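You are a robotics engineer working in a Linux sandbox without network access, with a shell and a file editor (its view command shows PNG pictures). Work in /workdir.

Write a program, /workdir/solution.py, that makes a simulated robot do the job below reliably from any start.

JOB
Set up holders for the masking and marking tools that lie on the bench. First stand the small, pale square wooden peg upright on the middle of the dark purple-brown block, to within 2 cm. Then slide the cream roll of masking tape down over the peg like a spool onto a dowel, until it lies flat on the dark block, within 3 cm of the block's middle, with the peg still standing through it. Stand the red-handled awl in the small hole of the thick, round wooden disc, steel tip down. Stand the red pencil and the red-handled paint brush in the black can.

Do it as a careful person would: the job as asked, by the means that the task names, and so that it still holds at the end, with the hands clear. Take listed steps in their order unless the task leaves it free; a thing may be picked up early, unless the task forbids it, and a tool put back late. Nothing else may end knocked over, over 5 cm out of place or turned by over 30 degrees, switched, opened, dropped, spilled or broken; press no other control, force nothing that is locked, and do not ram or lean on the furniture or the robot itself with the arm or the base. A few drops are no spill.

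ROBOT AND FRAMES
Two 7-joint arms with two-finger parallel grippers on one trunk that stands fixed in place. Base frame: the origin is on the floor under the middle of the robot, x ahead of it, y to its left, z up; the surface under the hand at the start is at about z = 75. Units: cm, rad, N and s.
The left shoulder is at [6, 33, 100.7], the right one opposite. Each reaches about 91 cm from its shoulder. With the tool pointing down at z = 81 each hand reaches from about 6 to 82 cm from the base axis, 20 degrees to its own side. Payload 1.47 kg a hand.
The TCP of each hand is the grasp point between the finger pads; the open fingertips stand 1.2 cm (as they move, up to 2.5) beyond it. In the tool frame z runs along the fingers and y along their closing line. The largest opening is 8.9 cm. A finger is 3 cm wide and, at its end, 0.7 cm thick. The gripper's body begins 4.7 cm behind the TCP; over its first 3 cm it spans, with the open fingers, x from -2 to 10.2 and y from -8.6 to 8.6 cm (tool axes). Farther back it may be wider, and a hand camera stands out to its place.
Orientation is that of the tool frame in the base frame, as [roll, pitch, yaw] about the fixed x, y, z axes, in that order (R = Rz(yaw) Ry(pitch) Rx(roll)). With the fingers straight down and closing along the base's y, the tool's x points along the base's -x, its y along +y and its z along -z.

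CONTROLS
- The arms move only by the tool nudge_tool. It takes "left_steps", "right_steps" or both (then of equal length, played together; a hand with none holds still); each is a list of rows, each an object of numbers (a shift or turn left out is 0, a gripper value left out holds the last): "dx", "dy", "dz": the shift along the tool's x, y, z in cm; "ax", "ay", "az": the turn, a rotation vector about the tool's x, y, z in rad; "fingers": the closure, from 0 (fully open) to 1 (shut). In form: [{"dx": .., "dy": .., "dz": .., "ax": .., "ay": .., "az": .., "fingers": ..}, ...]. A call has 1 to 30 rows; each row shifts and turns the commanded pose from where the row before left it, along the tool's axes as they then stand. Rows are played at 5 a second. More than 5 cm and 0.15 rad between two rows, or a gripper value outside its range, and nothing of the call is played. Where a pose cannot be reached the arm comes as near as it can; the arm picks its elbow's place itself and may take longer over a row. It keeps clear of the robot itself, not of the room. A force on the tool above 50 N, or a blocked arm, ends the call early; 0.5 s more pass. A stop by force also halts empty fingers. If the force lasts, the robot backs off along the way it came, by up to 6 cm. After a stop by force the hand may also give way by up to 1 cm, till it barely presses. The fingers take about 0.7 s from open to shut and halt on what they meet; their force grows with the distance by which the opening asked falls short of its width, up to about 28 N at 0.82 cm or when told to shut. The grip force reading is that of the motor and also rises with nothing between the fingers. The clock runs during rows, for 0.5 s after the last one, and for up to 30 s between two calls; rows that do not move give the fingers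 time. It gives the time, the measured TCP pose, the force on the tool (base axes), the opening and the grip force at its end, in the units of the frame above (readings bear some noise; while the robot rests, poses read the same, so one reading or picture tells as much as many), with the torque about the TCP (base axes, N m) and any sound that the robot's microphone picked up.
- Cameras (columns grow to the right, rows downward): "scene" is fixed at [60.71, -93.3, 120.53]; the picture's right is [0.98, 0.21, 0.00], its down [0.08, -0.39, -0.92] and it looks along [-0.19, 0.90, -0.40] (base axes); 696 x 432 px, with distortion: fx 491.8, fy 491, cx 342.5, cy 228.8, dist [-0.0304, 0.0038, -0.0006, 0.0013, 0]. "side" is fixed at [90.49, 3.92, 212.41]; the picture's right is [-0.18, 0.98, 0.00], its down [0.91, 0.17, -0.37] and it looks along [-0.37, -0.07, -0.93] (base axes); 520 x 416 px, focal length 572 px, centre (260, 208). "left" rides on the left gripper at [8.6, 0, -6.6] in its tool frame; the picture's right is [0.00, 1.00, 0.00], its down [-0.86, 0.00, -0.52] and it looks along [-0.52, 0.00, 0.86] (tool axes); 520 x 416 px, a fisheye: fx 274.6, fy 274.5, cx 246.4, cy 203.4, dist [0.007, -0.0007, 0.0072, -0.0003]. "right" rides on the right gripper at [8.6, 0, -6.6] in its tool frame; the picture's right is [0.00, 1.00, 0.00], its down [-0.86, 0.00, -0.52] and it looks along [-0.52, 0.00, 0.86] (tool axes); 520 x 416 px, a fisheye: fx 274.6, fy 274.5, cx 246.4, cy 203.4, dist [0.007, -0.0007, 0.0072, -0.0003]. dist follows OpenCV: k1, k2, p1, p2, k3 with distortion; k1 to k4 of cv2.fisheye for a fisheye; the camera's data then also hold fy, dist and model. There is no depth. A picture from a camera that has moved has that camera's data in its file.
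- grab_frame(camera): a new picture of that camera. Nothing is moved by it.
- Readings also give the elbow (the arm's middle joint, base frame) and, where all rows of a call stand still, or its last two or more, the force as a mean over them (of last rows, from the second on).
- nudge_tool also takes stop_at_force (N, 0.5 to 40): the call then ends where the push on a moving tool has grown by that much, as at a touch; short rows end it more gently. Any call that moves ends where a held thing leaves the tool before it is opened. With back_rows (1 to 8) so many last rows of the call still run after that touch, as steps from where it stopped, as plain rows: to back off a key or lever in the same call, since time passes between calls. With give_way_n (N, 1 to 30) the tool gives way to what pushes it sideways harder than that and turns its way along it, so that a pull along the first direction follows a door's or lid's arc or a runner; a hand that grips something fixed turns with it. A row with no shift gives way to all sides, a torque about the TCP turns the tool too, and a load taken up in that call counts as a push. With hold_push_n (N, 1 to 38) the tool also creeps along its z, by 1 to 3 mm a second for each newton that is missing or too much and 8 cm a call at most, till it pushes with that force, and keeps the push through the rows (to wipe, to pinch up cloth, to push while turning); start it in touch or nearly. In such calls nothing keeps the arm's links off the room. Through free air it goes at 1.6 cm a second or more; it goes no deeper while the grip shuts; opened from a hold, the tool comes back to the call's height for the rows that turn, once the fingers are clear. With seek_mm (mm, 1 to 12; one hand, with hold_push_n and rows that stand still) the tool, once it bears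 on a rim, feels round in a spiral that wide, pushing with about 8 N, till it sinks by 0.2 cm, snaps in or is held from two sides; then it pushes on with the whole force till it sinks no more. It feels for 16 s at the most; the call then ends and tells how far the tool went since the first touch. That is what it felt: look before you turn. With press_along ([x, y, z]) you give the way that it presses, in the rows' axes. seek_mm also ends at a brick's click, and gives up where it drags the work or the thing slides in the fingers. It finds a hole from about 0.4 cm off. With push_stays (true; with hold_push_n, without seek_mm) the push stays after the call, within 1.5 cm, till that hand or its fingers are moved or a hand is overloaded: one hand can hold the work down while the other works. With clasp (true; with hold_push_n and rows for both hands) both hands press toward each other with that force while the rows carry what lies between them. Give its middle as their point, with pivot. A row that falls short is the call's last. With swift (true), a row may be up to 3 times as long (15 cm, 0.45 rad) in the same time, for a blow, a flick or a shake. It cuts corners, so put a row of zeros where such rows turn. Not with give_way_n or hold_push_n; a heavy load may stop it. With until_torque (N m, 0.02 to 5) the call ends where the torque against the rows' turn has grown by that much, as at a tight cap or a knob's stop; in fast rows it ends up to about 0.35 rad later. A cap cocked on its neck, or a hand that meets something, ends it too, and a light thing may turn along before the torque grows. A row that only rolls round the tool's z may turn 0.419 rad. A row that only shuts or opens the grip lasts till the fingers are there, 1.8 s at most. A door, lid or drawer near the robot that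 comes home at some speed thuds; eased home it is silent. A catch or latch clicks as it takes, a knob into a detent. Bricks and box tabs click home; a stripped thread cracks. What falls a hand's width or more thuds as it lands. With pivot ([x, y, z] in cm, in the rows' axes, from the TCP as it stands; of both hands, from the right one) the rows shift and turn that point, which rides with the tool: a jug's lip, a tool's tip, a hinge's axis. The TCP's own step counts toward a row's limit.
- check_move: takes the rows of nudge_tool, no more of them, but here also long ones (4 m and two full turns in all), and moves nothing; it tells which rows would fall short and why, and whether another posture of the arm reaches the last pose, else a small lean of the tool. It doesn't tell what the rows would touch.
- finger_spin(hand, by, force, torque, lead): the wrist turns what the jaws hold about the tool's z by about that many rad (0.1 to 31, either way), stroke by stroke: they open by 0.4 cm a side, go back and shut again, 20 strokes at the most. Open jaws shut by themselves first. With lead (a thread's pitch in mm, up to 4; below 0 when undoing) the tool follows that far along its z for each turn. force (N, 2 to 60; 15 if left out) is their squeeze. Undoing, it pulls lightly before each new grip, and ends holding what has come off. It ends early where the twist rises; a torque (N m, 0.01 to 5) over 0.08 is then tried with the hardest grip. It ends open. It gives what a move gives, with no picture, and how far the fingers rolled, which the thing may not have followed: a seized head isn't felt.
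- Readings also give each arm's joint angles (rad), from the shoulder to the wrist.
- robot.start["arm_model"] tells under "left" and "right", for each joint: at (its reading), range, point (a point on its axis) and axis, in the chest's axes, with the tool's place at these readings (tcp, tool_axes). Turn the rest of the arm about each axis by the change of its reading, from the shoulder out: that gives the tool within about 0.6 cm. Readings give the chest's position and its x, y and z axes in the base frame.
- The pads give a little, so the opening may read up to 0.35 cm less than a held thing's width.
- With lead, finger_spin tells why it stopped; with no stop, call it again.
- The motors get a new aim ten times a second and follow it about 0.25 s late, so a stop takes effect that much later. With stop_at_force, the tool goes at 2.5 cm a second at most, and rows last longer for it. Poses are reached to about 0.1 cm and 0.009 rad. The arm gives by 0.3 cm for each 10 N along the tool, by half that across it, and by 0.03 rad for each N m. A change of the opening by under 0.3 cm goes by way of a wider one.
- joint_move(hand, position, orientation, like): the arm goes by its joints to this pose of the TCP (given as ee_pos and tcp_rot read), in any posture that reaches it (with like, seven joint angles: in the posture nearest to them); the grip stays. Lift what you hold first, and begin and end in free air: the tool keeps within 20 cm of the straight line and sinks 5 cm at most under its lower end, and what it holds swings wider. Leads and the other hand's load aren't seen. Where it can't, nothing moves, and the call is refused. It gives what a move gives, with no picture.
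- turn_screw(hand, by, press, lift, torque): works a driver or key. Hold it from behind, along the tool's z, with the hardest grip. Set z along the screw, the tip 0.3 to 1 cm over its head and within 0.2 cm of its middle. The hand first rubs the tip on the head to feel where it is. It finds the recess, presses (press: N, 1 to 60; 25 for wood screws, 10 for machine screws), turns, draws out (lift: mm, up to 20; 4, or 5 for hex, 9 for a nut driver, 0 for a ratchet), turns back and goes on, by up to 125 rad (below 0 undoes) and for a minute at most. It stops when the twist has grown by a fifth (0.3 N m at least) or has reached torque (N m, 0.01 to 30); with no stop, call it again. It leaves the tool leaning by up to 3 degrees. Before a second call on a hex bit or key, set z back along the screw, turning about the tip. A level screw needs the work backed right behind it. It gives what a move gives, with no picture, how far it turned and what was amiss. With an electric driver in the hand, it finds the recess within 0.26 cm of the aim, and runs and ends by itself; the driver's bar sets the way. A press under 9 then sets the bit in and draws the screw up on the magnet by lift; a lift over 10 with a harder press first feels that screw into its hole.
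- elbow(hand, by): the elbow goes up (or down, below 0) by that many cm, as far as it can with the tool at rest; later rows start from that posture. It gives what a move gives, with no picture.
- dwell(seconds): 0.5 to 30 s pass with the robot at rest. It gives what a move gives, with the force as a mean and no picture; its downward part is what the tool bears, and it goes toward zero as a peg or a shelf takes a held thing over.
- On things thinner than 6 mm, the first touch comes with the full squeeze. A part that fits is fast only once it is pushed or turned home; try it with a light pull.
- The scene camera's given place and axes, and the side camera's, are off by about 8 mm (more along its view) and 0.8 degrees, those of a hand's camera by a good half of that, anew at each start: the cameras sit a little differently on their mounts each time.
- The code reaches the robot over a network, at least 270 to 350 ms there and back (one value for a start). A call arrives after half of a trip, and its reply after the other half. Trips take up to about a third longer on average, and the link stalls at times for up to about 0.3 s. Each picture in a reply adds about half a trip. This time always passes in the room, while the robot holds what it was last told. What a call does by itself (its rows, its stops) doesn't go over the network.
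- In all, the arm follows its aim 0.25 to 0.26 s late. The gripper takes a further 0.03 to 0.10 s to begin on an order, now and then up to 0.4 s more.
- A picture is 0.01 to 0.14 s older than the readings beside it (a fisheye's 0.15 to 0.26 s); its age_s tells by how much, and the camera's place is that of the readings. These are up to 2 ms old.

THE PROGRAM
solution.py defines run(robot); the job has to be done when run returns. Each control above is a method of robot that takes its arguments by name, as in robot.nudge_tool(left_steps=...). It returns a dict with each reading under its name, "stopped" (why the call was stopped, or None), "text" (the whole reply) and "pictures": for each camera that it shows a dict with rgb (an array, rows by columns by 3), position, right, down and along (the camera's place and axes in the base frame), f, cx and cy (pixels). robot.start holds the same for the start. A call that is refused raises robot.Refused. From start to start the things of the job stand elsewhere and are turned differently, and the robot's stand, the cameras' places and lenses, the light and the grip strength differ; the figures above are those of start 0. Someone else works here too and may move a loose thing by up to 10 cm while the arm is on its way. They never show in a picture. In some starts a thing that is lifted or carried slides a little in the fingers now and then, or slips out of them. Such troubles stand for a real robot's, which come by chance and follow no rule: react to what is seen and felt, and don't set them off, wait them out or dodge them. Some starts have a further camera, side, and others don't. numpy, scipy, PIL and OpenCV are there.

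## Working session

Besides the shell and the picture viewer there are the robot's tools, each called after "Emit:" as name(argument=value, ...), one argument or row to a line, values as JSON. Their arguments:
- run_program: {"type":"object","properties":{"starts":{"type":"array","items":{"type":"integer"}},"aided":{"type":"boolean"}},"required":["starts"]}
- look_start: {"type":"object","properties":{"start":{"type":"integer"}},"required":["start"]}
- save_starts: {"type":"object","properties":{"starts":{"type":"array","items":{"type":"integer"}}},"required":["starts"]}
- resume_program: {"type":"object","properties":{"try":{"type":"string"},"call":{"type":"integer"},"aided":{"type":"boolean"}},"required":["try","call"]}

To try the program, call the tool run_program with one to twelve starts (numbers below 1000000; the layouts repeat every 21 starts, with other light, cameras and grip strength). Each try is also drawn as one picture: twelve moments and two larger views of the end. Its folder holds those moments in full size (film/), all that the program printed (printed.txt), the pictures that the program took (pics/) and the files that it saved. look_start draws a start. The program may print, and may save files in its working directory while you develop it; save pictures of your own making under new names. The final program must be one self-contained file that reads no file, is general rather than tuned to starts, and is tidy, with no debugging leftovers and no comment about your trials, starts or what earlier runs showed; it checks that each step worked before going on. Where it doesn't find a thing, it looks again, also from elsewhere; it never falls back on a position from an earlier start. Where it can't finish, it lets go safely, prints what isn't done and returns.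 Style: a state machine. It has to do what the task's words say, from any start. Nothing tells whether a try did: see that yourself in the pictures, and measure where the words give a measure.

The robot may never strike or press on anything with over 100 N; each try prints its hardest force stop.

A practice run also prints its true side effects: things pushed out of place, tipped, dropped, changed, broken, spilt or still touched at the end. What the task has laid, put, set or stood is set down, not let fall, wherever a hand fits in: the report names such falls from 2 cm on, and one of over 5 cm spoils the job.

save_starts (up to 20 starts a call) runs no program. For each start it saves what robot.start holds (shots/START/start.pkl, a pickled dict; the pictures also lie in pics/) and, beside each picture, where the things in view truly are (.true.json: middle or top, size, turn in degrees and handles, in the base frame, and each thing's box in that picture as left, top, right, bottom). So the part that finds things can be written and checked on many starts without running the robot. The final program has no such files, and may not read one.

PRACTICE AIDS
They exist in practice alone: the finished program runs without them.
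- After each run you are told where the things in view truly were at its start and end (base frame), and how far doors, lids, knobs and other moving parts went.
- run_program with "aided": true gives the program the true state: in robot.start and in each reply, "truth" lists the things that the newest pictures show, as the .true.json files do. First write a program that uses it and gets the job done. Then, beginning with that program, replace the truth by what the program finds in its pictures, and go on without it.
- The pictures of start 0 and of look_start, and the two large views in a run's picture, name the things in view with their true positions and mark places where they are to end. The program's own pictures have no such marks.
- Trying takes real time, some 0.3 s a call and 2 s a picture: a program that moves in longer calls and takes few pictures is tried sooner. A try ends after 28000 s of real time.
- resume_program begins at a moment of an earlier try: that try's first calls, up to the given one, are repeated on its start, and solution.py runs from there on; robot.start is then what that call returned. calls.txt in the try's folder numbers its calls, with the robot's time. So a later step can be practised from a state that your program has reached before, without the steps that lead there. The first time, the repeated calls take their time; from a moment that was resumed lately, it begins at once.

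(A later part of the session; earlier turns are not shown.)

```bash
cd /workdir/dev/parts; cat 40_views.py 50_fitting.py 60_bench.py
```

```text
# ------------------------------------------------------------------------------------ pictures

def edge_field(tones, softness):
    """Edge normals as vectors of doubled angle; strong edges approach length 1."""
    down, right = np.gradient(cv2.GaussianBlur(tones, (0, 0), 0.8), axis=(0, 1))
    xx, yy = dot(right, right), dot(down, down)
    return np.dstack([xx - yy, 2 * dot(right, down)]) / (xx + yy + softness ** 2)[..., None]


def doubled_normal(tangents):
    x, y = np.moveaxis(unit(tangents), -1, 0)
    return np.stack([y * y - x * x, -2 * x * y], -1)


def sample(image, pixels):
    """The image's values at an array of pixels."""
    table = pixels.reshape(-1, pixels.shape[-2], 2).astype(np.float32)
    return cv2.remap(image, table, None, cv2.INTER_LINEAR).reshape(pixels.shape[:-1]
                                                                   + image.shape[2:])


class View:
    """A picture of a hand's fisheye camera. The robot's parts are given as clouds of points."""

    def __init__(self, picture, side, mounting, robot_parts):
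        self.side, self.robot_parts = side, robot_parts
        self.focal = np.array([picture["f"], picture["fy"]])
        self.centre = np.array([picture["cx"], picture["cy"]])
        self.lens = np.append(np.array(picture["dist"])[::-1], 1)
        axes = np.column_stack([picture["right"], picture["down"], picture["along"]])
        self.nominal = frame(picture["position"], Rotation.from_matrix(axes).as_matrix())
        self.logs = np.log(np.asarray(picture["rgb"], np.float32) + 10)
        self.mount(mounting)
        tones = self.logs @ np.float32([[1 / 3, 1.5, 0], [1 / 3, -1.5, 1.5], [1 / 3, 0, -1.5]])
        bench = plane_grid(BENCH, 1.0, ((32, 76), (-56, 56))).reshape(-1, 3)
        near = self.sees(bench, self.depths) & (norm(bench - self.eye) < 60)
        typical = (sample(tones, self.project(bench[near])) if near.sum() > 200
                   else tones[self.depths > 99])
        self.tones = tones - np.median(typical, 0)
        self.edges = cv2.GaussianBlur(edge_field(self.tones, 0.04), (0, 0), 1.0)

    def mount(self, mounting):
        """Apply the correction of the camera's place on its mount."""
        self.pose = self.nominal @ mounting
        self.eye = self.pose[:3, 3]
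        depths = np.zeros(self.logs.shape[:2], np.float32)
        cv2.circle(depths, tuple(int(v) for v in self.centre), int(1.1 * self.focal[0]), 999, -1)
        depths[:2] = depths[-2:] = depths[:, :2] = depths[:, -2:] = 0
        self.depths = self.hidden_by(depths, self.robot_parts, 7)

    def project(self, points):
        x, y, z = np.moveaxis(local(self.pose, points), -1, 0)
        off_axis = np.hypot(x, y) + 1e-9
        angle = np.minimum(np.arctan2(off_axis, z), 1.5)
        scale = angle * np.polyval(self.lens, angle ** 2) / off_axis
        return self.centre + self.focal * np.stack([x * scale, y * scale], -1)

    def hidden_by(self, depths, clouds, rim=3):
        """How far one sees at each pixel once the hulls of these clouds stand in the way."""
        for cloud in clouds:
            ahead = local(self.pose, cloud)
            cloud = cloud[(ahead[:, 2] > 0.5) & (norm(ahead) > 4.5)]
            if len(cloud) > 3:
                hull = cv2.convexHull(self.project(cloud).astype(np.int32))
                depth = float(norm(cloud.mean(0) - self.eye))
                layer = cv2.fillConvexPoly(np.full_like(depths, 999), hull, depth)
                depths = np.minimum(depths, cv2.polylines(layer, [hull], True, depth, rim))
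        return depths

    def sees(self, points, depths, pixels=None):
        column, row = np.moveaxis(self.project(points) if pixels is None else pixels, -1, 0)
        reach = depths[np.clip(row, 0, depths.shape[0] - 1).astype(int),
                       np.clip(column, 0, depths.shape[1] - 1).astype(int)]
        return norm(points - self.eye) < reach


def bench_matches(views):
    """Marks in the bench's grain that two views share, as (view, view, rays, rays)."""
    step = 0.15
    grid = plane_grid(BENCH, step)
    grains, masks = [], []
    for view in views:
        pixels = view.project(grid)
        light = sample(view.tones[..., 0].copy(), pixels)
        fine, mid, coarse, wide = (cv2.GaussianBlur(light, (0, 0), s) for s in (1, 3, 7, 12))
        grains.append(np.clip(128 + 900 * (fine - coarse), 0, 255).astype(np.uint8))
        plain = (view.sees(grid, view.depths, pixels) & (np.abs(mid - wide) < 0.2)
                 & (norm(grid[..., :2] - view.eye[:2]) < 45))
        masks.append(cv2.erode(plain.astype(np.uint8), np.ones((23, 23), np.uint8)))
    for i, j in combinations(range(len(views)), 2):
        marks = cv2.goodFeaturesToTrack(grains[i], 40, 0.03, 20, mask=masks[i] & masks[j],
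                                        blockSize=11)
        if marks is None:
            continue
        found = cv2.calcOpticalFlowPyrLK(grains[i], grains[j], marks, None, winSize=(25, 25),
                                         maxLevel=2)[0]
        pairs = [(a, b) for a, b in zip(marks[:, 0], found[:, 0]) if norm(a - b) * step < 3.5
                 and cv2.matchTemplate(cv2.getRectSubPix(grains[i], (25, 25), a),
                                       cv2.getRectSubPix(grains[j], (25, 25), b),
                                       cv2.TM_CCOEFF_NORMED)[0, 0] > 0.8]
        if pairs:
            points = grid[0, 0] + np.array(pairs)[..., ::-1] @ np.eye(2, 3) * step
            yield i, j, local(views[i].pose, points[:, 0]), local(views[j].pose, points[:, 1])


def calibrate(views):
    """The corrections of both cameras' mounts that make the views agree on the bench's grain."""
    matches = list(bench_matches(views))
    if sum(len(match[2]) for match in matches) < 60:
        raise Setback("the cameras find too few marks on the bench")
    spread = np.array([0.5, 0.5, 0.8, 0.009, 0.009, 0.009] * 2)

    def mountings(values):
        return dict(zip(SIDES, nudged(np.eye(4), (values * spread).reshape(2, 6), np.eye(4))))

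    def gaps(values):
        mounts = mountings(values)
        poses = [view.nominal @ mounts[view.side] for view in views]
        return np.vstack([on_bench(poses[i], a) - on_bench(poses[j], b) for i, j, a, b in matches])

    def on_bench(pose, rays):
        rays = rays @ pose[:3, :3].T
        return pose[:2, 3] + rays[:, :2] * (BENCH - pose[2, 3]) / rays[:, 2:]

    values = np.zeros(12)
    slopes = np.stack([(gaps(0.1 * e) - gaps(values)).ravel() / 0.1 for e in np.eye(12)], 1)
    for tolerance in (1, 0.5, 0.25, 0.12, 0.08, 0.08, 0.08, 0.08):
        gap = gaps(values)
        weights = np.repeat(100 / (1 + (gap ** 2).sum(1) / tolerance ** 2) ** 2, 2)
        values = values - np.linalg.solve(slopes.T @ (slopes * weights[:, None]) + np.eye(12),
                                          slopes.T @ (weights * gap.ravel()) + values)
    return mountings(values)


def stereo_points(a, b):
    """Points of the scene, from two views that were taken at the same height."""
    step, base = 0.25, norm(b.eye - a.eye)
    along = unit((b.eye - a.eye) * (1, 1, 0))
    lowest = -int(0.7 * base / step)
    count = 16 * int(2.0 * base / step / 16 + 1)
    columns = np.arange(-42 - (lowest + count) * step, 42 - lowest * step, step)
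    grid = ((a.eye + b.eye) / 2 * (1, 1, 0) + BENCH * Z + columns[None, :, None] * along
            + np.arange(-42, 42, step)[:, None, None] * np.cross(Z, along))
    images = [np.clip(60 * sample(v.logs, v.project(grid)) - 110, 0, 255).astype(np.uint8)
              for v in (a, b)]
    matcher = cv2.StereoSGBM_create(lowest, count, 5, P1=150, P2=1200, disp12MaxDiff=1,
                                    preFilterCap=31, uniquenessRatio=12, speckleWindowSize=60,
                                    speckleRange=1)
    disparity = matcher.compute(*images) / 16
    valid = disparity > -5
    offset = disparity[valid, None] * step
    points = grid[valid] + (a.eye - grid[valid]) * offset / (base + offset)
    return points[a.sees(points, a.depths) & b.sees(points, b.depths)]


def height_map(views):
    """Heights over the bench for each square centimetre of AREA; NaN where nothing was seen."""
    shape = plane_grid(0, 1.0).shape[:2]
    maps = []
    for a, b in combinations(views, 2):
        if a.side == b.side and 8 < norm(a.eye - b.eye) < 24:
            points = stereo_points(a, b)
            counts = np.histogramdd(points + (0.5, 0.5, 0.25 - BENCH), shape + (50,),
                                    AREA + ((-1, 24),))[0]
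            above = np.cumsum(counts[..., ::-1], -1) >= 5
            maps.append(np.where(above[..., -1], above.sum(-1) / 2 - 1.5, np.nan))
    maps = np.array(maps)
    backers = np.array([(np.abs(maps - one) <= 1.0).sum(0) for one in maps])
    heights = np.take_along_axis(maps, (backers + np.nan_to_num(maps) / 99).argmax(0)[None], 0)[0]
    return np.where(backers.max(0) >= 2, heights, np.nan)
# ------------------------------------------------------------------- finding things in pictures

# Brightness, redness and yellowness as logarithms against the bench: usual value and spread.
TONES = {"black": ((-2.0, -0.15, -0.32), (0.9, 0.3, 0.3)),
         "purple": ((-0.75, 0.19, -0.22), (0.7, 0.13, 0.14)),
         "cream": ((0.46, -0.08, -0.06), (0.28, 0.1, 0.1)),
         "pine": ((0.0, 0.07, 0.18), (0.7, 0.1, 0.09)),
         "steel": ((0.25, -0.14, -0.22), (0.6, 0.15, 0.15)),
         "grey": ((-0.75, -0.03, -0.17), (0.55, 0.25, 0.25))}
RANDOM = np.random.default_rng(0)


def likeness(tones, colour):
    """How well tones match a colour. A plain part only counts, against a match, if it is red."""
    if colour in TONES:
        usual, spread = np.float32(TONES[colour])
        return np.exp(-0.5 * norm((tones - usual) / spread) ** 2)
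    return np.clip((tones[..., 1] - 0.3) / 0.4, 0, 1) * (1 if colour == "red" else -1)


def closeness(view, points):
    return 1 / (1 + (norm(points - view.eye) / 38) ** 6)


class Matcher:
    """Compares poses of a shape with what some views show; other clouds may hide it."""

    def __init__(self, shape, views, others):
        self.shape = shape
        self.sights = [(view, view.hidden_by(view.depths, others)) for view in views]

    def best_sights(self, pose):
        cloud = placed(pose, self.shape.cloud[::5])
        worth = np.array([(view.sees(cloud, depths) * closeness(view, cloud)).mean()
                          for view, depths in self.sights])
        return [self.sights[i] for i in np.argsort(-worth)[:4] if worth[i] >= 0.1 * worth.max()]

    def outline(self, poses, view, depths):
        """The outline's points in the shape's frame, pixels, tangents there and which show."""
        points, tangents, seen = self.shape.outline(placed(inv(poses), view.eye[None])[..., 0, :])
        pixels = view.project(placed(poses, points))
        tangents = view.project(placed(poses, points + 0.1 * tangents)) - pixels
        return points, pixels, tangents, seen & view.sees(placed(poses, points), depths, pixels)

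    def score(self, poses):
        """For poses near each other: how well each matches, from 0 to 1."""
        shape = self.shape
        edge = edge_mass = colour = colour_mass = 0
        for view, depths in self.best_sights(poses[0]):
            weight = closeness(view, poses[0, :3, 3])
            _, pixels, tangents, seen = self.outline(poses, view, depths)
            along = dot(sample(view.edges, pixels), doubled_normal(tangents))
            edge = edge + weight * (along * seen).sum(-1)
            edge_mass = edge_mass + weight * (seen.sum(-1) + 5)
            spots = placed(poses, shape.spots)
            pixels = view.project(spots)
            seen = view.sees(spots, depths, pixels)
            if shape.normals is not None:
                normals = shape.normals @ np.swapaxes(poses[:, :3, :3], 1, 2)
                seen &= dot(unit(view.eye - spots), normals) > 0.15
            tones = sample(view.tones, pixels)
            for name in set(shape.colours):
                these = shape.colours == name
                colour = colour + weight * (likeness(tones[:, these], name) * seen[:, these]).sum(-1)
            colour_mass = colour_mass + weight * ((seen & (shape.colours != "plain")).sum(-1) + 1)
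        return np.sqrt(np.maximum(edge / edge_mass, 0) * np.maximum(colour / colour_mass, 0.05))

    def coverage(self, pose, within):
        """The share of the shape that the best of the views within this distance has in sight."""
        cloud = placed(pose, self.shape.cloud)
        return max([view.sees(cloud, depths).mean() for view, depths in self.sights
                    if norm(view.eye - pose[:3, 3]) < within], default=0)

    def refine(self, pose, spread, basis=None, tries=60):
        """The best pose near this one, and its score. The spread tells how far it may shift and
        turn along the axes of the basis."""
        basis = frame(pose[:3, 3]) if basis is None else basis
        best = np.zeros(6)
        for scale in (1, 0.4, 0.15):
            changes = np.vstack([best, best + scale * RANDOM.normal(size=(tries, 6))])
            scores = self.score(nudged(pose, changes * spread, basis))
            best = changes[np.argmax(scores - 0.004 * (changes ** 2).sum(1))]
        sights = self.best_sights(nudged(pose, best * spread, basis))
        for reach in (4, 3, 2, 2):
            poses = nudged(pose, (best + 0.01 * np.eye(7, 6, -1)) * spread, basis)
            slopes, gaps = map(np.concatenate, zip(*(self.edge_gaps(poses, *sight, reach)
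                                                     for sight in sights)))
            best = best + np.linalg.solve(slopes.T @ slopes + np.eye(6), slopes.T @ gaps - best)
        pose = nudged(pose, best * spread, basis)
        return pose, self.score(pose[None])[0]

    def edge_gaps(self, poses, view, depths, reach):
        """Weighted gaps from the first pose's outline to the nearest edges in the picture, and
        how the outline moves on the way to each further pose."""
        points, pixels, tangents, seen = self.outline(poses[0], view, depths)
        normals = unit(tangents)[:, ::-1] * (1, -1)
        offsets = np.arange(-reach - 0.5, reach + 0.6, 0.5)
        profiles = np.exp(sample(view.logs, pixels[:, None] + offsets[:, None] * normals[:, None]))
        steepness = norm(profiles[:, 2:] - profiles[:, :-2]) / profiles.mean((1, 2))[:, None]
        offsets = offsets[1:-1]
        peak = offsets[(steepness * np.exp(-(offsets / reach) ** 2)).argmax(1)]
        mass = steepness ** 3 * np.exp(-(offsets - peak[:, None]) ** 2 / 2)
        gaps = (mass * offsets).sum(1) / (mass.sum(1) + 1e-12)
        weights = seen * np.minimum(steepness.max(1) / 0.15, 1) / (1 + (2 * gaps / reach) ** 2)
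        moves = dot(view.project(placed(poses[1:], points)) - pixels, normals).T / 0.01
        return moves * weights[:, None] / 2, gaps * weights / 2

    def level_fields(self, grid, colours):
        """Edges and likeness to the colours on a level grid, as a mean over the views."""
        fields, mass = 0, 0.05
        for view, depths in self.sights:
            pixels = view.project(grid)
            tones = sample(view.tones, pixels)
            weight = np.float32(view.sees(grid, depths, pixels) * closeness(view, grid))[..., None]
            layers = [edge_field(tones, 0.07)] + [likeness(tones, colour) for colour in colours]
            fields, mass = fields + weight * np.dstack(layers), mass + weight
        return np.moveaxis(cv2.GaussianBlur(fields / mass, (0, 0), 0.7), 2, 0)

    def proposals(self, rest, area, count):
        """Likely poses of the shape as it rests like this, anywhere in the area and at any yaw."""
        shape, step, colours = self.shape, 0.3, sorted(set(self.shape.colours))
        top = placed(rest, shape.spots)[:, 2].max()
        grid = plane_grid(top, step, area)
        rows, columns = grid.shape[:2]
        size = [fft.next_fast_len(n + 32, True) for n in (rows, columns)]
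        spectra = fft.rfft2(self.level_fields(grid, colours), size)
        poses = [turn(Z, yaw) @ rest for yaw in shape.yaws]
        best, chosen = np.full((rows, columns), -1.0), np.zeros((rows, columns), int)
        for index, pose in enumerate(poses):
            points, tangents, _ = shape.outline(local(pose, 999 * Z))
            directions = doubled_normal((tangents @ pose[:3, :3].T)[:, 1::-1])
            kernel = np.zeros((len(spectra), *size), np.float32)
            for layers, points, values in (
                    (kernel[:2], placed(pose, points), 1.5 * directions),
                    (kernel[2:], placed(pose, shape.spots), shape.colours[:, None] == colours)):
                level = points[:, 2] > top - 0.8
                cells = np.rint(-points[level, :2] / step).astype(int)
                np.add.at(layers, (slice(None), *cells.T), values[level].T / level.sum())
            response = fft.irfft2((spectra * fft.rfft2(kernel)).sum(0), size)[:rows, :columns]
            chosen[response > best] = index
            best = np.maximum(best, response)
        peaks = np.argwhere(best == ndimage.maximum_filter(best, 9))
        peaks = peaks[np.argsort(-best[tuple(peaks.T)])[:count]]
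        return [shift(*grid[i, j, :2]) @ poses[chosen[i, j]] for i, j in peaks]
# ----------------------------------------------------------------------------------- the bench

# How far a pose may shift and turn when it is fitted anew.
RESTING = np.array([0.3, 0.3, 0.005, 0.0005, 0.0005, 0.06])
LOOSE = np.array([0.5, 0.5, 0.5, 0.1, 0.1, 0.1])
GRIPPED = np.array([0.5, 0.1, 0.4, 0.05, 0.15, 0.04])


def resting(shape, level, attitude=np.eye(4)):
    """The pose of a shape that rests on a level surface above the origin."""
    return raised(attitude, level - placed(attitude, shape.cloud)[:, 2].min())


def around(point, reach):
    return tuple((middle - reach, middle + reach) for middle in point[:2])


class Bench:
    """What is known of the bench: the things of the job and the clutter around them."""

    def __init__(self):
        self.things = things_of_the_job()
        self.cells = plane_grid(BENCH, 1.0)
        self.flat = np.zeros(self.cells.shape[:2], bool)
        self.set_clutter(np.full(self.flat.shape, 22.0))

    def __getitem__(self, name):
        return next(thing for thing in self.things if thing.name == name)

    def others(self, *left_out):
        return [thing for thing in self.things if thing.pose is not None and thing not in left_out]

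    def set_clutter(self, heights):
        solid = (np.arange(40) < heights[..., None] + 0.5) & (heights[..., None] > 0)
        self.clutter = ndimage.distance_transform_edt(~solid) - 0.5

    def map_clutter(self, heights):
        """Take from a height map all that stands on the bench but the things of the job."""
        known = ~np.isnan(heights)
        self.flat = ndimage.binary_erosion(ndimage.binary_closing(known, iterations=2), iterations=3)
        clouds = np.vstack([thing.cloud for thing in self.others()])
        apart = cdist(self.cells.reshape(-1, 3)[:, :2], clouds[:, :2]).min(1).reshape(known.shape)
        for thing in self.others():
            if not isinstance(thing.shape, Rod):
                apart[norm(self.cells[..., :2] - thing.position[:2]) < 3] = 0
        heights = np.where(known & (apart > 1.3), heights, 0)
        labels, count = ndimage.label(heights > 1.2)
        index = np.arange(count + 1)
        real = ((ndimage.sum(labels > 0, labels, index) >= 12)
                & (ndimage.maximum(apart, labels, index) > 3.5))
        heights = np.where(real[labels], heights, 0)
        heights = np.where(known, heights, ndimage.maximum_filter(heights, 7))
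        self.set_clutter(np.where(~known & (self.cells[..., 0] > 77), 22.0, heights))

    def clearance(self, points, *left_out):
        """How far the points are from the clutter, the robot's mast and the things."""
        cells = np.moveaxis(points - self.cells[0, 0], -1, 0)
        room = ndimage.map_coordinates(self.clutter, cells, order=1, mode="nearest")
        room = np.minimum(room, norm(points[..., :2]) - 7)
        for thing in self.others(*left_out):
            near = norm(points - thing.position) < 19
            room[near] = np.minimum(room[near], thing.distance(points[near]))
        return room

    def matcher(self, thing, views, *see_through):
        return Matcher(thing.shape, views,
                       [other.cloud for other in self.others(thing, *see_through)])

    def search(self, thing, views, rests, area, spread=RESTING):
        """Look for a thing in an area. If it is there, take its pose and return True."""
        matcher = self.matcher(thing, views)
        best = thing.sure
        for rest in rests:
            for proposal, twin in product(matcher.proposals(rest, area, 3), thing.shape.look_alikes):
                pose, score = matcher.refine(proposal @ twin, spread)
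                cloud = placed(pose, thing.shape.cloud)
                if score > best and all(other.distance(cloud).min() > -0.35
                                        for other in self.others(thing)):
                    thing.pose, best = pose, score
        return best > thing.sure

    def search_anyhow(self, thing, views, area):
        """Look for a thing that may have fallen over or come to lie on something."""
        attitudes = [np.eye(4)] + ([turn(Y, 90)] if thing.name == "peg" else [])
        rests = [resting(thing.shape, BENCH + level, attitude)
                 for level in (0, 4.5, 2.3) for attitude in attitudes]
        return (self.search(thing, views, rests, area)
                or self.search(thing, views, rests, area, 1.5 * LOOSE))

    def follow(self, thing, views):
        """Fit a thing at rest to new views, also if it was moved. Tells whether it is there."""
        pose, score = self.matcher(thing, views).refine(thing.pose, RESTING)
        if score > thing.sure and distance_between(pose, thing.pose) < 0.5:
            thing.pose = pose
            return True
        rest = shift(*-thing.position[:2]) @ thing.pose
        return self.search(thing, views, [rest], around(thing.position, 22))

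    def glance_over(self, views, *left_out):
        """Notice if things that are in good sight have been moved."""
        for thing in self.others(*left_out):
            matcher = self.matcher(thing, views)
            if (thing.bottom < BENCH + 0.3 and matcher.coverage(thing.pose, 45) > 0.7
                    and matcher.score(thing.pose[None])[0] < 0.8 * thing.sure):
                self.follow(thing, views)
```

```bash
cd /workdir/dev/parts; cat 70_planner.py 80_steps.py
```

```text
# ------------------------------------------------------------------------------------ planning

TRAVEL = 0.35  # the cost of a radian of joint travel


def other_side(side):
    return SIDES[side == "left"]


def sphere_gaps(a, a_radii, b, b_radii):
    """For each row of spheres a, the least gap to the spheres b."""
    return (norm(a[..., :, None, :] - b[..., None, :, :]) - a_radii[:, None] - b_radii).min((-1, -2))


def crowding(room):
    """The cost of having so little room."""
    return 6 * np.exp(-room / 0.8) if room > 0.15 else np.inf


@dataclass
class Load:
    """A thing in a hand; the grip is its pose in the tool's frame."""
    side: str
    thing: Thing
    grip: np.ndarray

    @property
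    def cloud(self):
        return placed(self.grip, self.thing.shape.cloud)


@dataclass
class Options:
    """Ways that an arm can follow, the postures in which they begin, and their costs."""
    ways: np.ndarray
    joints: np.ndarray
    costs: np.ndarray

    def cheapest_from(self, joints):
        costs = self.costs + TRAVEL * norm(self.joints - joints)
        best = np.argmin(costs)
        return self.ways[best], self.joints[best], costs[best]


@dataclass
class Plan:
    """How a thing is to be picked up, and where that is expected to bring it."""
    side: str
    hold: object
    way: np.ndarray
    joints: np.ndarray
    cost: float
    outcome: np.ndarray


class Planner:
    def __init__(self, body, bench):
        self.body, self.bench = body, bench

    def hand_room(self, way, opening, load, holder=None, brushed=None):
        """How much room the hand and its load have along a way; below 0 they would hit. The
        load may touch its holder, and both may brush one further thing."""
        points, spare = hand_cloud(round(opening, 1), 0.7)
        hand = placed(way, points)
        if (hand[..., 2] - 1.5 * spare).min() < BENCH - 0.15:
            return -1.0
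        carried = placed(way, load.cloud)
        carried = np.linspace(carried[:-1], carried[1:], 4)
        return min((self.bench.clearance(hand, load.thing, brushed) - spare).min(),
                   self.bench.clearance(carried, load.thing, holder, brushed).min() + 0.1)

    def arm_room(self, side, spheres):
        """How much room the arm has from the bench, from what stands there and from itself."""
        forearm, radii = spheres[:, Arm.FOREARM], Arm.RADII
        room = np.minimum(self.bench.clearance(forearm, *self.carried_by(side)),
                          forearm[..., 2] - BENCH)
        return np.minimum((room - radii[Arm.FOREARM]).min(1),
                          sphere_gaps(spheres[:, Arm.HAND], radii[Arm.HAND],
                                      spheres[:, Arm.UPPER_ARM], radii[Arm.UPPER_ARM]))

    def carried_by(self, side):
        load = self.body.load
        return [load.thing] if load and load.side == side else []

    def taken_by_other(self, side):
        """Spheres around the other arm and, if it has a load, where it may go down with it."""
        other = other_side(side)
        spheres = self.body.arms[other].spheres(self.body.joints(other)[None])[1][0]
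        drops = (0, 8, 16) if self.carried_by(other) else (0,)
        return np.vstack([spheres - drop * Z for drop in drops]), np.tile(Arm.RADII, len(drops))

    def room(self, side, joints):
        """How much room an arm with all that it holds has in each posture, as things stand."""
        tool, spheres = self.body.arms[side].spheres(joints)
        others = self.taken_by_other(side)
        points = placed(tool, hand_cloud(round(self.body.opening(side), 1), 1.5)[0])
        rooms = [self.arm_room(side, spheres), sphere_gaps(spheres, Arm.RADII, *others)]
        if self.carried_by(side):
            carried = placed(tool, self.body.load.cloud[::3])
            points = np.hstack([points, carried])
            rooms.append(sphere_gaps(carried, np.zeros(1), *others))
        rooms += [self.bench.clearance(points, *self.carried_by(side)).min(1),
                  points[..., 2].min(1) - BENCH]
        return np.min(rooms, 0)

    def options(self, side, ways_and_costs):
        """The postures from which the arm can follow some of these ways, or None."""
        if not ways_and_costs:
            return None
        arm, (ways, costs) = self.body.arms[side], map(np.array, zip(*ways_and_costs))
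        wrists = ways[:, -1, :3, 3] - 24.7 * ways[:, -1, :3, 2]
        costs = np.where(norm(wrists - arm.pivots[1]) < 72, costs, np.inf)
        chosen = np.argsort(costs)[:min(60, np.isfinite(costs).sum())]
        if not len(chosen):
            return None
        seeds = arm.seeds(ways[chosen, 0], self.body.joints(side))
        index = np.repeat(chosen, seeds.shape[1])
        first, fine = arm.solve(ways[index, 0], seeds.reshape(-1, 7), 26, 18)
        joints, strain = first, 0
        for goals in np.moveaxis(ways[index], 1, 0):
            further, reached = arm.solve(goals, joints, 6)
            room = self.arm_room(side, arm.spheres(further)[1])
            fine &= reached & (room > 1) & (np.abs(further - joints).max(1) < 0.9)
            strain = np.maximum(strain, arm.strain(further) + norm(further - joints)
                                + 2 * np.exp(-np.maximum(room, 0) / 3))
            joints = further
        if not fine.any():
            return None
        return Options(ways[index[fine]], first[fine], (costs[index] + strain)[fine])

    def pick_ways(self, thing, hold):
        """Ways of the tool from a hover by a close look to the grip, and their costs."""
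        ways = []
        for grip in thing.pose @ hold.tools:
            if grip[2, 2] < -0.5:
                lowest = placed(grip, hand_cloud(round(hold.opening, 1), 0.7)[0])[:, 2].min()
                close = raised(grip, max(thing.top + 1.5 - lowest, 3))
                way = np.array([raised(close, 4) @ shift(z=-7), close, grip])
                load = Load(None, thing, inv(grip) @ thing.pose)
                ways.append((way, crowding(self.hand_room(way, hold.opening, load))))
        return ways

    def place_ways(self, step, load, width):
        """Ways of the tool from a hover by the holder's mouth to the goal, and their costs."""
        ways, opening = [], width + step.leeway
        for entry, goal, cost in step.targets(load.grip):
            way = np.array([raised(entry, 5), entry, goal]) @ inv(load.grip)
            room = self.hand_room(way, opening, load, step.holder, step.brushed)
            ways.append((way, cost + crowding(room)))
        return ways

    def can_pick(self, step):
        return any(self.options(side, ways) for hold in step.holds()
                   for ways in [self.pick_ways(step.thing, hold)] for side in SIDES)

    def transfer(self, step):
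        """The cheapest plan for one arm to pick up the step's thing and put it down, or None."""
        ranked = [(hold.cost + min(cost for _, cost in ways), hold, ways) for hold in step.holds()
                  if (ways := self.pick_ways(step.thing, hold))]
        plans, bound = [], np.inf
        for rank, hold, ways in sorted(ranked, key=lambda entry: entry[0]):
            if rank >= bound or len(plans) > 4:
                break
            picks = {side: options for side in SIDES if (options := self.options(side, ways))}
            load = Load(None, step.thing, inv(hold.tools[0]))
            ways = self.place_ways(step, load, hold.width) if picks else []
            for side, pick in picks.items():
                place = self.options(side, ways)
                if place:
                    onward = TRAVEL * cdist(pick.joints, place.joints) + place.costs
                    pick.costs += onward.min(1) + hold.cost
                    way, joints, cost = pick.cheapest_from(self.body.joints(side))
                    outcome = place.cheapest_from(joints)[0][-1] @ load.grip
                    plans.append(Plan(side, hold, way, joints, cost, outcome))
                    bound = min(bound, cost - 2.5)
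        return min(plans, key=lambda plan: plan.cost, default=None)

    def route(self, side, goal):
        """Postures that lead the arm to the goal through free air. A load is kept low and over
        the bench if that can be done."""
        arm, start = self.body.arms[side], self.body.joints(side)
        ends = np.array([start, goal])
        rooms = self.room(side, ends)
        if rooms[1] < 0.5:
            raise Setback(f"there is no room where the {side} arm is to go")
        margin = min(3.0, rooms.min() - 0.3)
        places = arm.forward(ends)[0][:, :3, 3]

        def free(joints, leeway):
            place = arm.forward(joints)[0][:, :3, 3]
            low = np.minimum(places.min(0), (36, 99, 999)) - leeway * np.array([0.3, 1, 1])
            within = ((place > low) & (place < places.max(0) + leeway)).all(1)
            return within & (self.room(side, joints) > margin)

        for leeway in (12, 22, 50) if self.carried_by(side) else (25, 50):
            blend, noise = RANDOM.random((600, 1)), RANDOM.normal(size=(600, 7))
            nodes = start + blend * (goal - start) + noise * RANDOM.random((600, 1)) * leeway / 35
            nodes = np.clip(nodes, arm.low + 0.35, arm.high - 0.35)
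            nodes = np.vstack([ends, nodes[free(nodes, leeway)][:120]])
            lengths, checked = cdist(nodes, nodes) + 0.3, set()
            while len(checked) < 150:
                costs, before = dijkstra(lengths, indices=1, return_predecessors=True)
                if np.isinf(costs[0]):
                    break
                path = [0]
                while path[-1] != 1:
                    path.append(before[path[-1]])
                for i, j in set(zip(path, path[1:])) - checked:
                    checked.add((i, j))
                    between = np.linspace(nodes[i], nodes[j], int(lengths[i, j] / 0.06))
                    if not free(between, leeway).all():
                        lengths[i, j] = lengths[j, i] = np.inf
                if np.isfinite(lengths[path[:-1], path[1:]]).all():
                    return nodes[path]
        raise Setback(f"the {side} arm finds no free way")

    def go(self, side, goal):
        route = self.route(side, goal)
        for before, after in zip(route, route[1:]):
            for joints in np.linspace(before, after, int(np.abs(after - before).max() / 1.2) + 2)[1:]:
                self.body.swing(side, joints)

    def go_to_any(self, side, poses, costs):
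        """Go to a cheap one of the tool poses that the arm can take. Tells whether there is one."""
        order = np.argsort(costs)[:np.isfinite(costs).sum()]
        for first in range(0, len(order), 60):
            options = self.options(side, [(poses[i, None], costs[i]) for i in order[first:first + 60]])
            if options:
                options.costs += np.where(self.room(side, options.joints) > 3, 0, np.inf)
                _, joints, cost = options.cheapest_from(self.body.joints(side))
                if np.isfinite(cost):
                    self.go(side, joints)
                    return True
        return False

    def park(self, side):
        sign = self.body.arms[side].sign
        if sign * self.body.tool(side)[1, 3] < 50 or self.body.tool(side)[2, 3] < 103:
            poses = np.array([shift(30, 53 * sign, 108) @ turn(Z, yaw) @ POINTING_DOWN
                              for yaw in range(0, 360, 30)])
            self.go_to_any(side, poses, np.zeros(len(poses)))

    def aim_camera(self, side, focus, wish, *subjects):
        """Bring a hand's camera to where it has a free sight of a point of these things. The
        wish gives a cost for each direction from the point to the camera. Tells if it could."""
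        poses, eyes = [], []
        for azimuth, elevation, distance in product(range(0, 360, 20), (20, 35, 55, 75), (27, 34, 42)):
            bearing = frame(focus) @ turn(Z, azimuth) @ turn(Y, -elevation) @ shift(distance)
            for roll in (0, 60, -60, 130, -130):
                camera = bearing @ turn(Y, -90) @ turn(Z, 90 + roll) @ turn(X, -15)
                poses.append(camera @ inv(CAMERA))
                eyes.append(camera[:3, 3])
        poses, eyes = np.array(poses), np.array(eyes)
        sights = focus + (eyes - focus)[:, None] * np.linspace(0.25, 1, 12)[:, None]
        others, hands = self.taken_by_other(side), placed(poses, Arm.ON_TOOL)
        free = ((self.bench.clearance(sights, *subjects).min(1) > 1.5)
                & (sphere_gaps(sights[:, 2:], np.zeros(1), *others) > 0)
                & (sphere_gaps(hands, Arm.RADII[-6:], *others) > 3)
                & (np.minimum(self.bench.clearance(hands), hands[..., 2] - BENCH)
                   > Arm.RADII[-6:] + 2).all(1))
        reach = norm(hands[:, 0] - self.body.arms[side].pivots[1])
        costs = (wish(unit(eyes - focus)) + norm(eyes - focus) / 10 + np.abs(reach - 45) / 25
                 + poses[:, 2, 2])
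        return self.go_to_any(side, poses, np.where(free & (reach < 70), costs, np.inf))
# ------------------------------------------------------------------------ holds and the steps

@dataclass
class Hold:
    """A way to grip a thing: tool poses in its frame that differ only by its symmetry."""
    tools: np.ndarray
    width: float
    opening: float
    cost: float


def peg_holds():
    for (quarter, width), pitch, depth, gap in product(((0, 4.1), (90, 3.8)), (0, 25, -25, 50, -50),
                                                       (0, 1.2), (3.2, 1.6)):
        tool = turn(Z, quarter) @ shift(z=1.9) @ POINTING_DOWN @ turn(Y, pitch) @ shift(z=-depth)
        tools = [turn(X, flip) @ turn(Z, yaw) @ tool for flip, yaw in product((0, 180), repeat=2)]
        yield Hold(np.array(tools), width, width + gap, abs(pitch) / 25 + depth + 2 / gap)


def tape_holds(shape):
    """The wall is pinched with a corner of the fingers, and the hand leans along the wall so
    that it passes beside the peg."""
    depth = 1.6
    for lean, sense in product((55, 48), (1, -1)):
        behind, ahead = depth * np.tan(np.radians(lean)) ** np.array([1, -1])
        inner = np.sqrt(shape.bore ** 2 - ((behind + ahead) / 2) ** 2)
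        width = shape.radius - inner
        corner = shift(inner + width / 2, sense * (behind - ahead) / 2, shape.top - depth)
        tool = (corner @ turn(Z, -90 * sense) @ POINTING_DOWN @ turn(Y, lean)
                @ shift(1.5, 0, -fingertip(width)))
        tools = [turn(Z, yaw) @ tool for yaw in range(0, 360, 15)]
        yield Hold(np.array(tools), width, width + 2.0, (55 - lean) / 7)


def rod_holds(shape, places):
    """The fingertips reach nearly as deep as the rod's underside, at these places from its head."""
    leans = ((0, 0), (12, 0), (25, 0), (0, 6), (0, -6))
    for place, (pitch, roll), flip, gap in product(places, leans, (0, 180), (1.8, 1.0)):
        x = place - shape.length / 2
        width, thickness = 2 * shape.section(np.linspace(x - 1.5, x + 1.5, 7)).max(0)[1:]
        low = 0.1 - thickness / 2 + 1.5 * np.sin(np.radians(pitch + abs(roll)))
        tool = (shift(x + 0.7 * np.sign(pitch), 0, low) @ POINTING_DOWN @ turn(X, roll)
                @ turn(Y, -pitch) @ turn(Z, flip) @ shift(z=-fingertip(width)))
        yield Hold(tool[None], width, width + gap, pitch / 6 + abs(roll) / 4 + flip / 90
                   + 1.5 / gap + abs(place - places[0]) / 2)


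class Step:
    """Put a thing in its place on a holder.

    holds()         the ways to grip the thing for this
    targets(grip)   for a thing so gripped, rows of (pose just over the holder, final pose, cost)
    achieved()      whether the thing is in its place, by the poses last seen
    """

    leeway = 2.0  # how much wider the fingers open to let go
    aim = 0.25  # how exactly the thing is to hang over its place
    play = RESTING  # how it may settle once it is let go
    brushed = None  # a thing that the hand passes too closely to keep a margin

    def __init__(self, words, thing, holder):
        self.words, self.thing, self.holder = words, thing, holder
        self.guide = holder

    @property
    def foot(self):
        return min(self.thing.cloud, key=lambda point: point[2])

    def offset(self):
        return norm((self.thing.position - self.holder.position)[:2])

    def sits_flat(self):
        return abs(self.thing.pose[2, 2]) > 0.985 and abs(self.thing.bottom - self.holder.top) < 0.8

    def guesses(self):
        """Poses in which the thing may have come to rest after it was let go."""
        return self.thing.pose[None]


class StandPeg(Step):
    def holds(self):
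        return peg_holds()

    def targets(self, grip):
        upright = turn(X, 180 * (inv(grip)[2, 2] > 0))
        goal = resting(self.thing.shape, self.holder.top, upright)
        for yaw in range(0, 360, 15):
            pose = shift(*self.holder.position[:2]) @ turn(Z, yaw) @ goal
            yield raised(pose, 2), pose, 0

    def achieved(self):
        return self.sits_flat() and self.offset() < 1.8


class ThreadTape(Step):
    leeway, aim = 0.75, 0.1

    def __init__(self, words, thing, holder, peg):
        super().__init__(words, thing, holder)
        self.guide = self.brushed = peg

    def holds(self):
        return tape_holds(self.thing.shape)

    def targets(self, grip):
        """A face of the peg is to be towards the inner finger. On the way down the roll moves
        over a little more, to make room for the finger's links."""
        tool, peg = inv(grip), self.guide
        sense = np.sign(np.cross(tool[:3, 3], tool[:3, 2])[2])
        pinch = tool[:3, 1] * dot(tool[:3, 1], tool[:3, 3])
        facing = turn(Z, -np.degrees(np.arctan2(pinch[1], pinch[0])))
        yaw = np.degrees(np.arctan2(peg.pose[1, 0], peg.pose[0, 0]))
        for face, skew in product(range(0, 360, 90), (12, 0, 24)):
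            centre = shift(*peg.position[:2]) @ turn(Z, yaw + face + sense * skew)
            yield (centre @ shift(0.4, -0.1 * sense) @ resting(self.thing.shape, peg.top + 1, facing),
                   centre @ shift(0.72, -0.33 * sense)
                   @ resting(self.thing.shape, self.holder.top, facing), abs(skew - 12) / 10 + face % 180 / 150)

    def achieved(self):
        threaded = norm((self.thing.position - self.guide.position)[:2]) < 2
        return self.sits_flat() and self.offset() < 2.8 and threaded


class StandAwl(Step):
    leeway, aim, play = 1.6, 0.06, LOOSE

    def holds(self):
        return rod_holds(self.thing.shape, (2.7, 1.7, 4.2))

    def targets(self, grip):
        disc = self.holder
        for yaw in range(0, 360, 15):
            upright = shift(*disc.position[:2]) @ turn(Z, yaw) @ turn(Y, 90)
            yield (resting(self.thing.shape, disc.top + 0.7, upright),
                   resting(self.thing.shape, disc.bottom + disc.shape.floor, upright), 0)

    def achieved(self):
        return (self.thing.pose[2, 0] < -0.94 and self.foot[2] < self.holder.top - 1.2
                and norm((self.foot - self.holder.position)[:2]) < 0.8)


class StandInCan(Step):
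    leeway, play = 1.6, LOOSE

    def __init__(self, words, thing, holder, either_end):
        super().__init__(words, thing, holder)
        self.either_end = either_end

    def holds(self):
        yield from rod_holds(self.thing.shape, (2.5, 1.6))
        if self.either_end:
            for hold in rod_holds(self.thing.shape, (2.7,)):
                yield Hold(turn(Z, 180) @ hold.tools, hold.width, hold.opening, hold.cost + 1)

    def leaning(self, lean, head_up):
        """The rod's pose as it stands on the origin and leans towards -x."""
        return turn(Y, 90 - lean) @ shift(-self.thing.shape.length / 2) @ turn(Z, 180 * (not head_up))

    def targets(self, grip):
        """The rod already leans away from the hand, so that it tips only a little when let go."""
        shape, can = self.thing.shape, self.holder
        floor = can.bottom + can.shape.floor
        for yaw, (lean, forth), aside in product(range(0, 360, 20),
                                                 ((18, 1.5), (8, 0), (0, -2.2), (0, 2.2)),
                                                 (0, -1.4, 1.4)):
            attitude = self.leaning(lean, inv(grip)[0, 3] < 0)
            goal = (shift(*can.position[:2]) @ turn(Z, yaw) @ shift(forth, aside)
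                    @ resting(shape, floor, attitude))
            room = can.distance(placed(raised(goal, 1), shape.cloud)).min()
            if room > 0.5:
                yield raised(goal, can.top + 1.5 - floor), goal, (18 - lean) / 12 + 1 / room

    def guesses(self):
        can = self.holder
        floor = can.bottom + can.shape.floor + 0.3
        poses = [self.thing.pose]
        for yaw, lean, aside in product(range(0, 360, 8), (12, 20, 27, 33), (-2, -1, 0, 1, 2)):
            forth = (can.top - floor) * np.tan(np.radians(lean)) - np.sqrt(15 - aside ** 2)
            poses.append(shift(*can.position[:2], floor) @ turn(Z, yaw) @ shift(forth, aside)
                         @ self.leaning(lean, self.thing.pose[2, 0] < 0.5))
        return np.array(poses)

    def achieved(self):
        return (abs(self.thing.pose[2, 0]) > 0.7 and self.foot[2] < self.holder.bottom + 3
                and norm((self.foot - self.holder.position)[:2]) < self.holder.shape.radius + 0.5)


class SetAside(Step):
    """Lay a thing that is in the way, or hard to get at, on a free part of the bench."""

    def __init__(self, thing, bench):
        super().__init__(f"set the {thing.name} aside", thing, None)
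        self.bench = bench
        shape, cells = thing.shape, bench.cells[::4, ::4][bench.flat[::4, ::4]]
        cells = cells[(np.abs(cells[:, 0] - 46) < 16) & (np.abs(cells[:, 1]) < 46)]
        poses = np.array([shift(*cell[:2]) @ turn(Z, yaw) @ resting(shape, BENCH)
                          for cell in cells for yaw in range(0, 360, 45)])
        clouds = placed(poses, shape.cloud[::4])
        rows, columns = np.moveaxis(np.rint(clouds - bench.cells[0, 0]).astype(int), -1, 0)[:2]
        room = bench.clearance(clouds, thing).min(1) * bench.flat[rows, columns].all(1)
        costs = 20 / np.clip(room, 0.1, 10) + norm(poses[:, :3, 3] - thing.position) / 15
        self.places = [(raised(poses[i], 2), poses[i], costs[i]) for i in np.argsort(costs)[:24]]

    def holds(self):
        shape = self.thing.shape
        if isinstance(shape, Rod):
            return rod_holds(shape, (4.5, 2.5, 6.5, 9, 12))
        return peg_holds() if isinstance(shape, Box) else tape_holds(shape)

    def targets(self, grip):
        return self.places

    def achieved(self):
        return True
```

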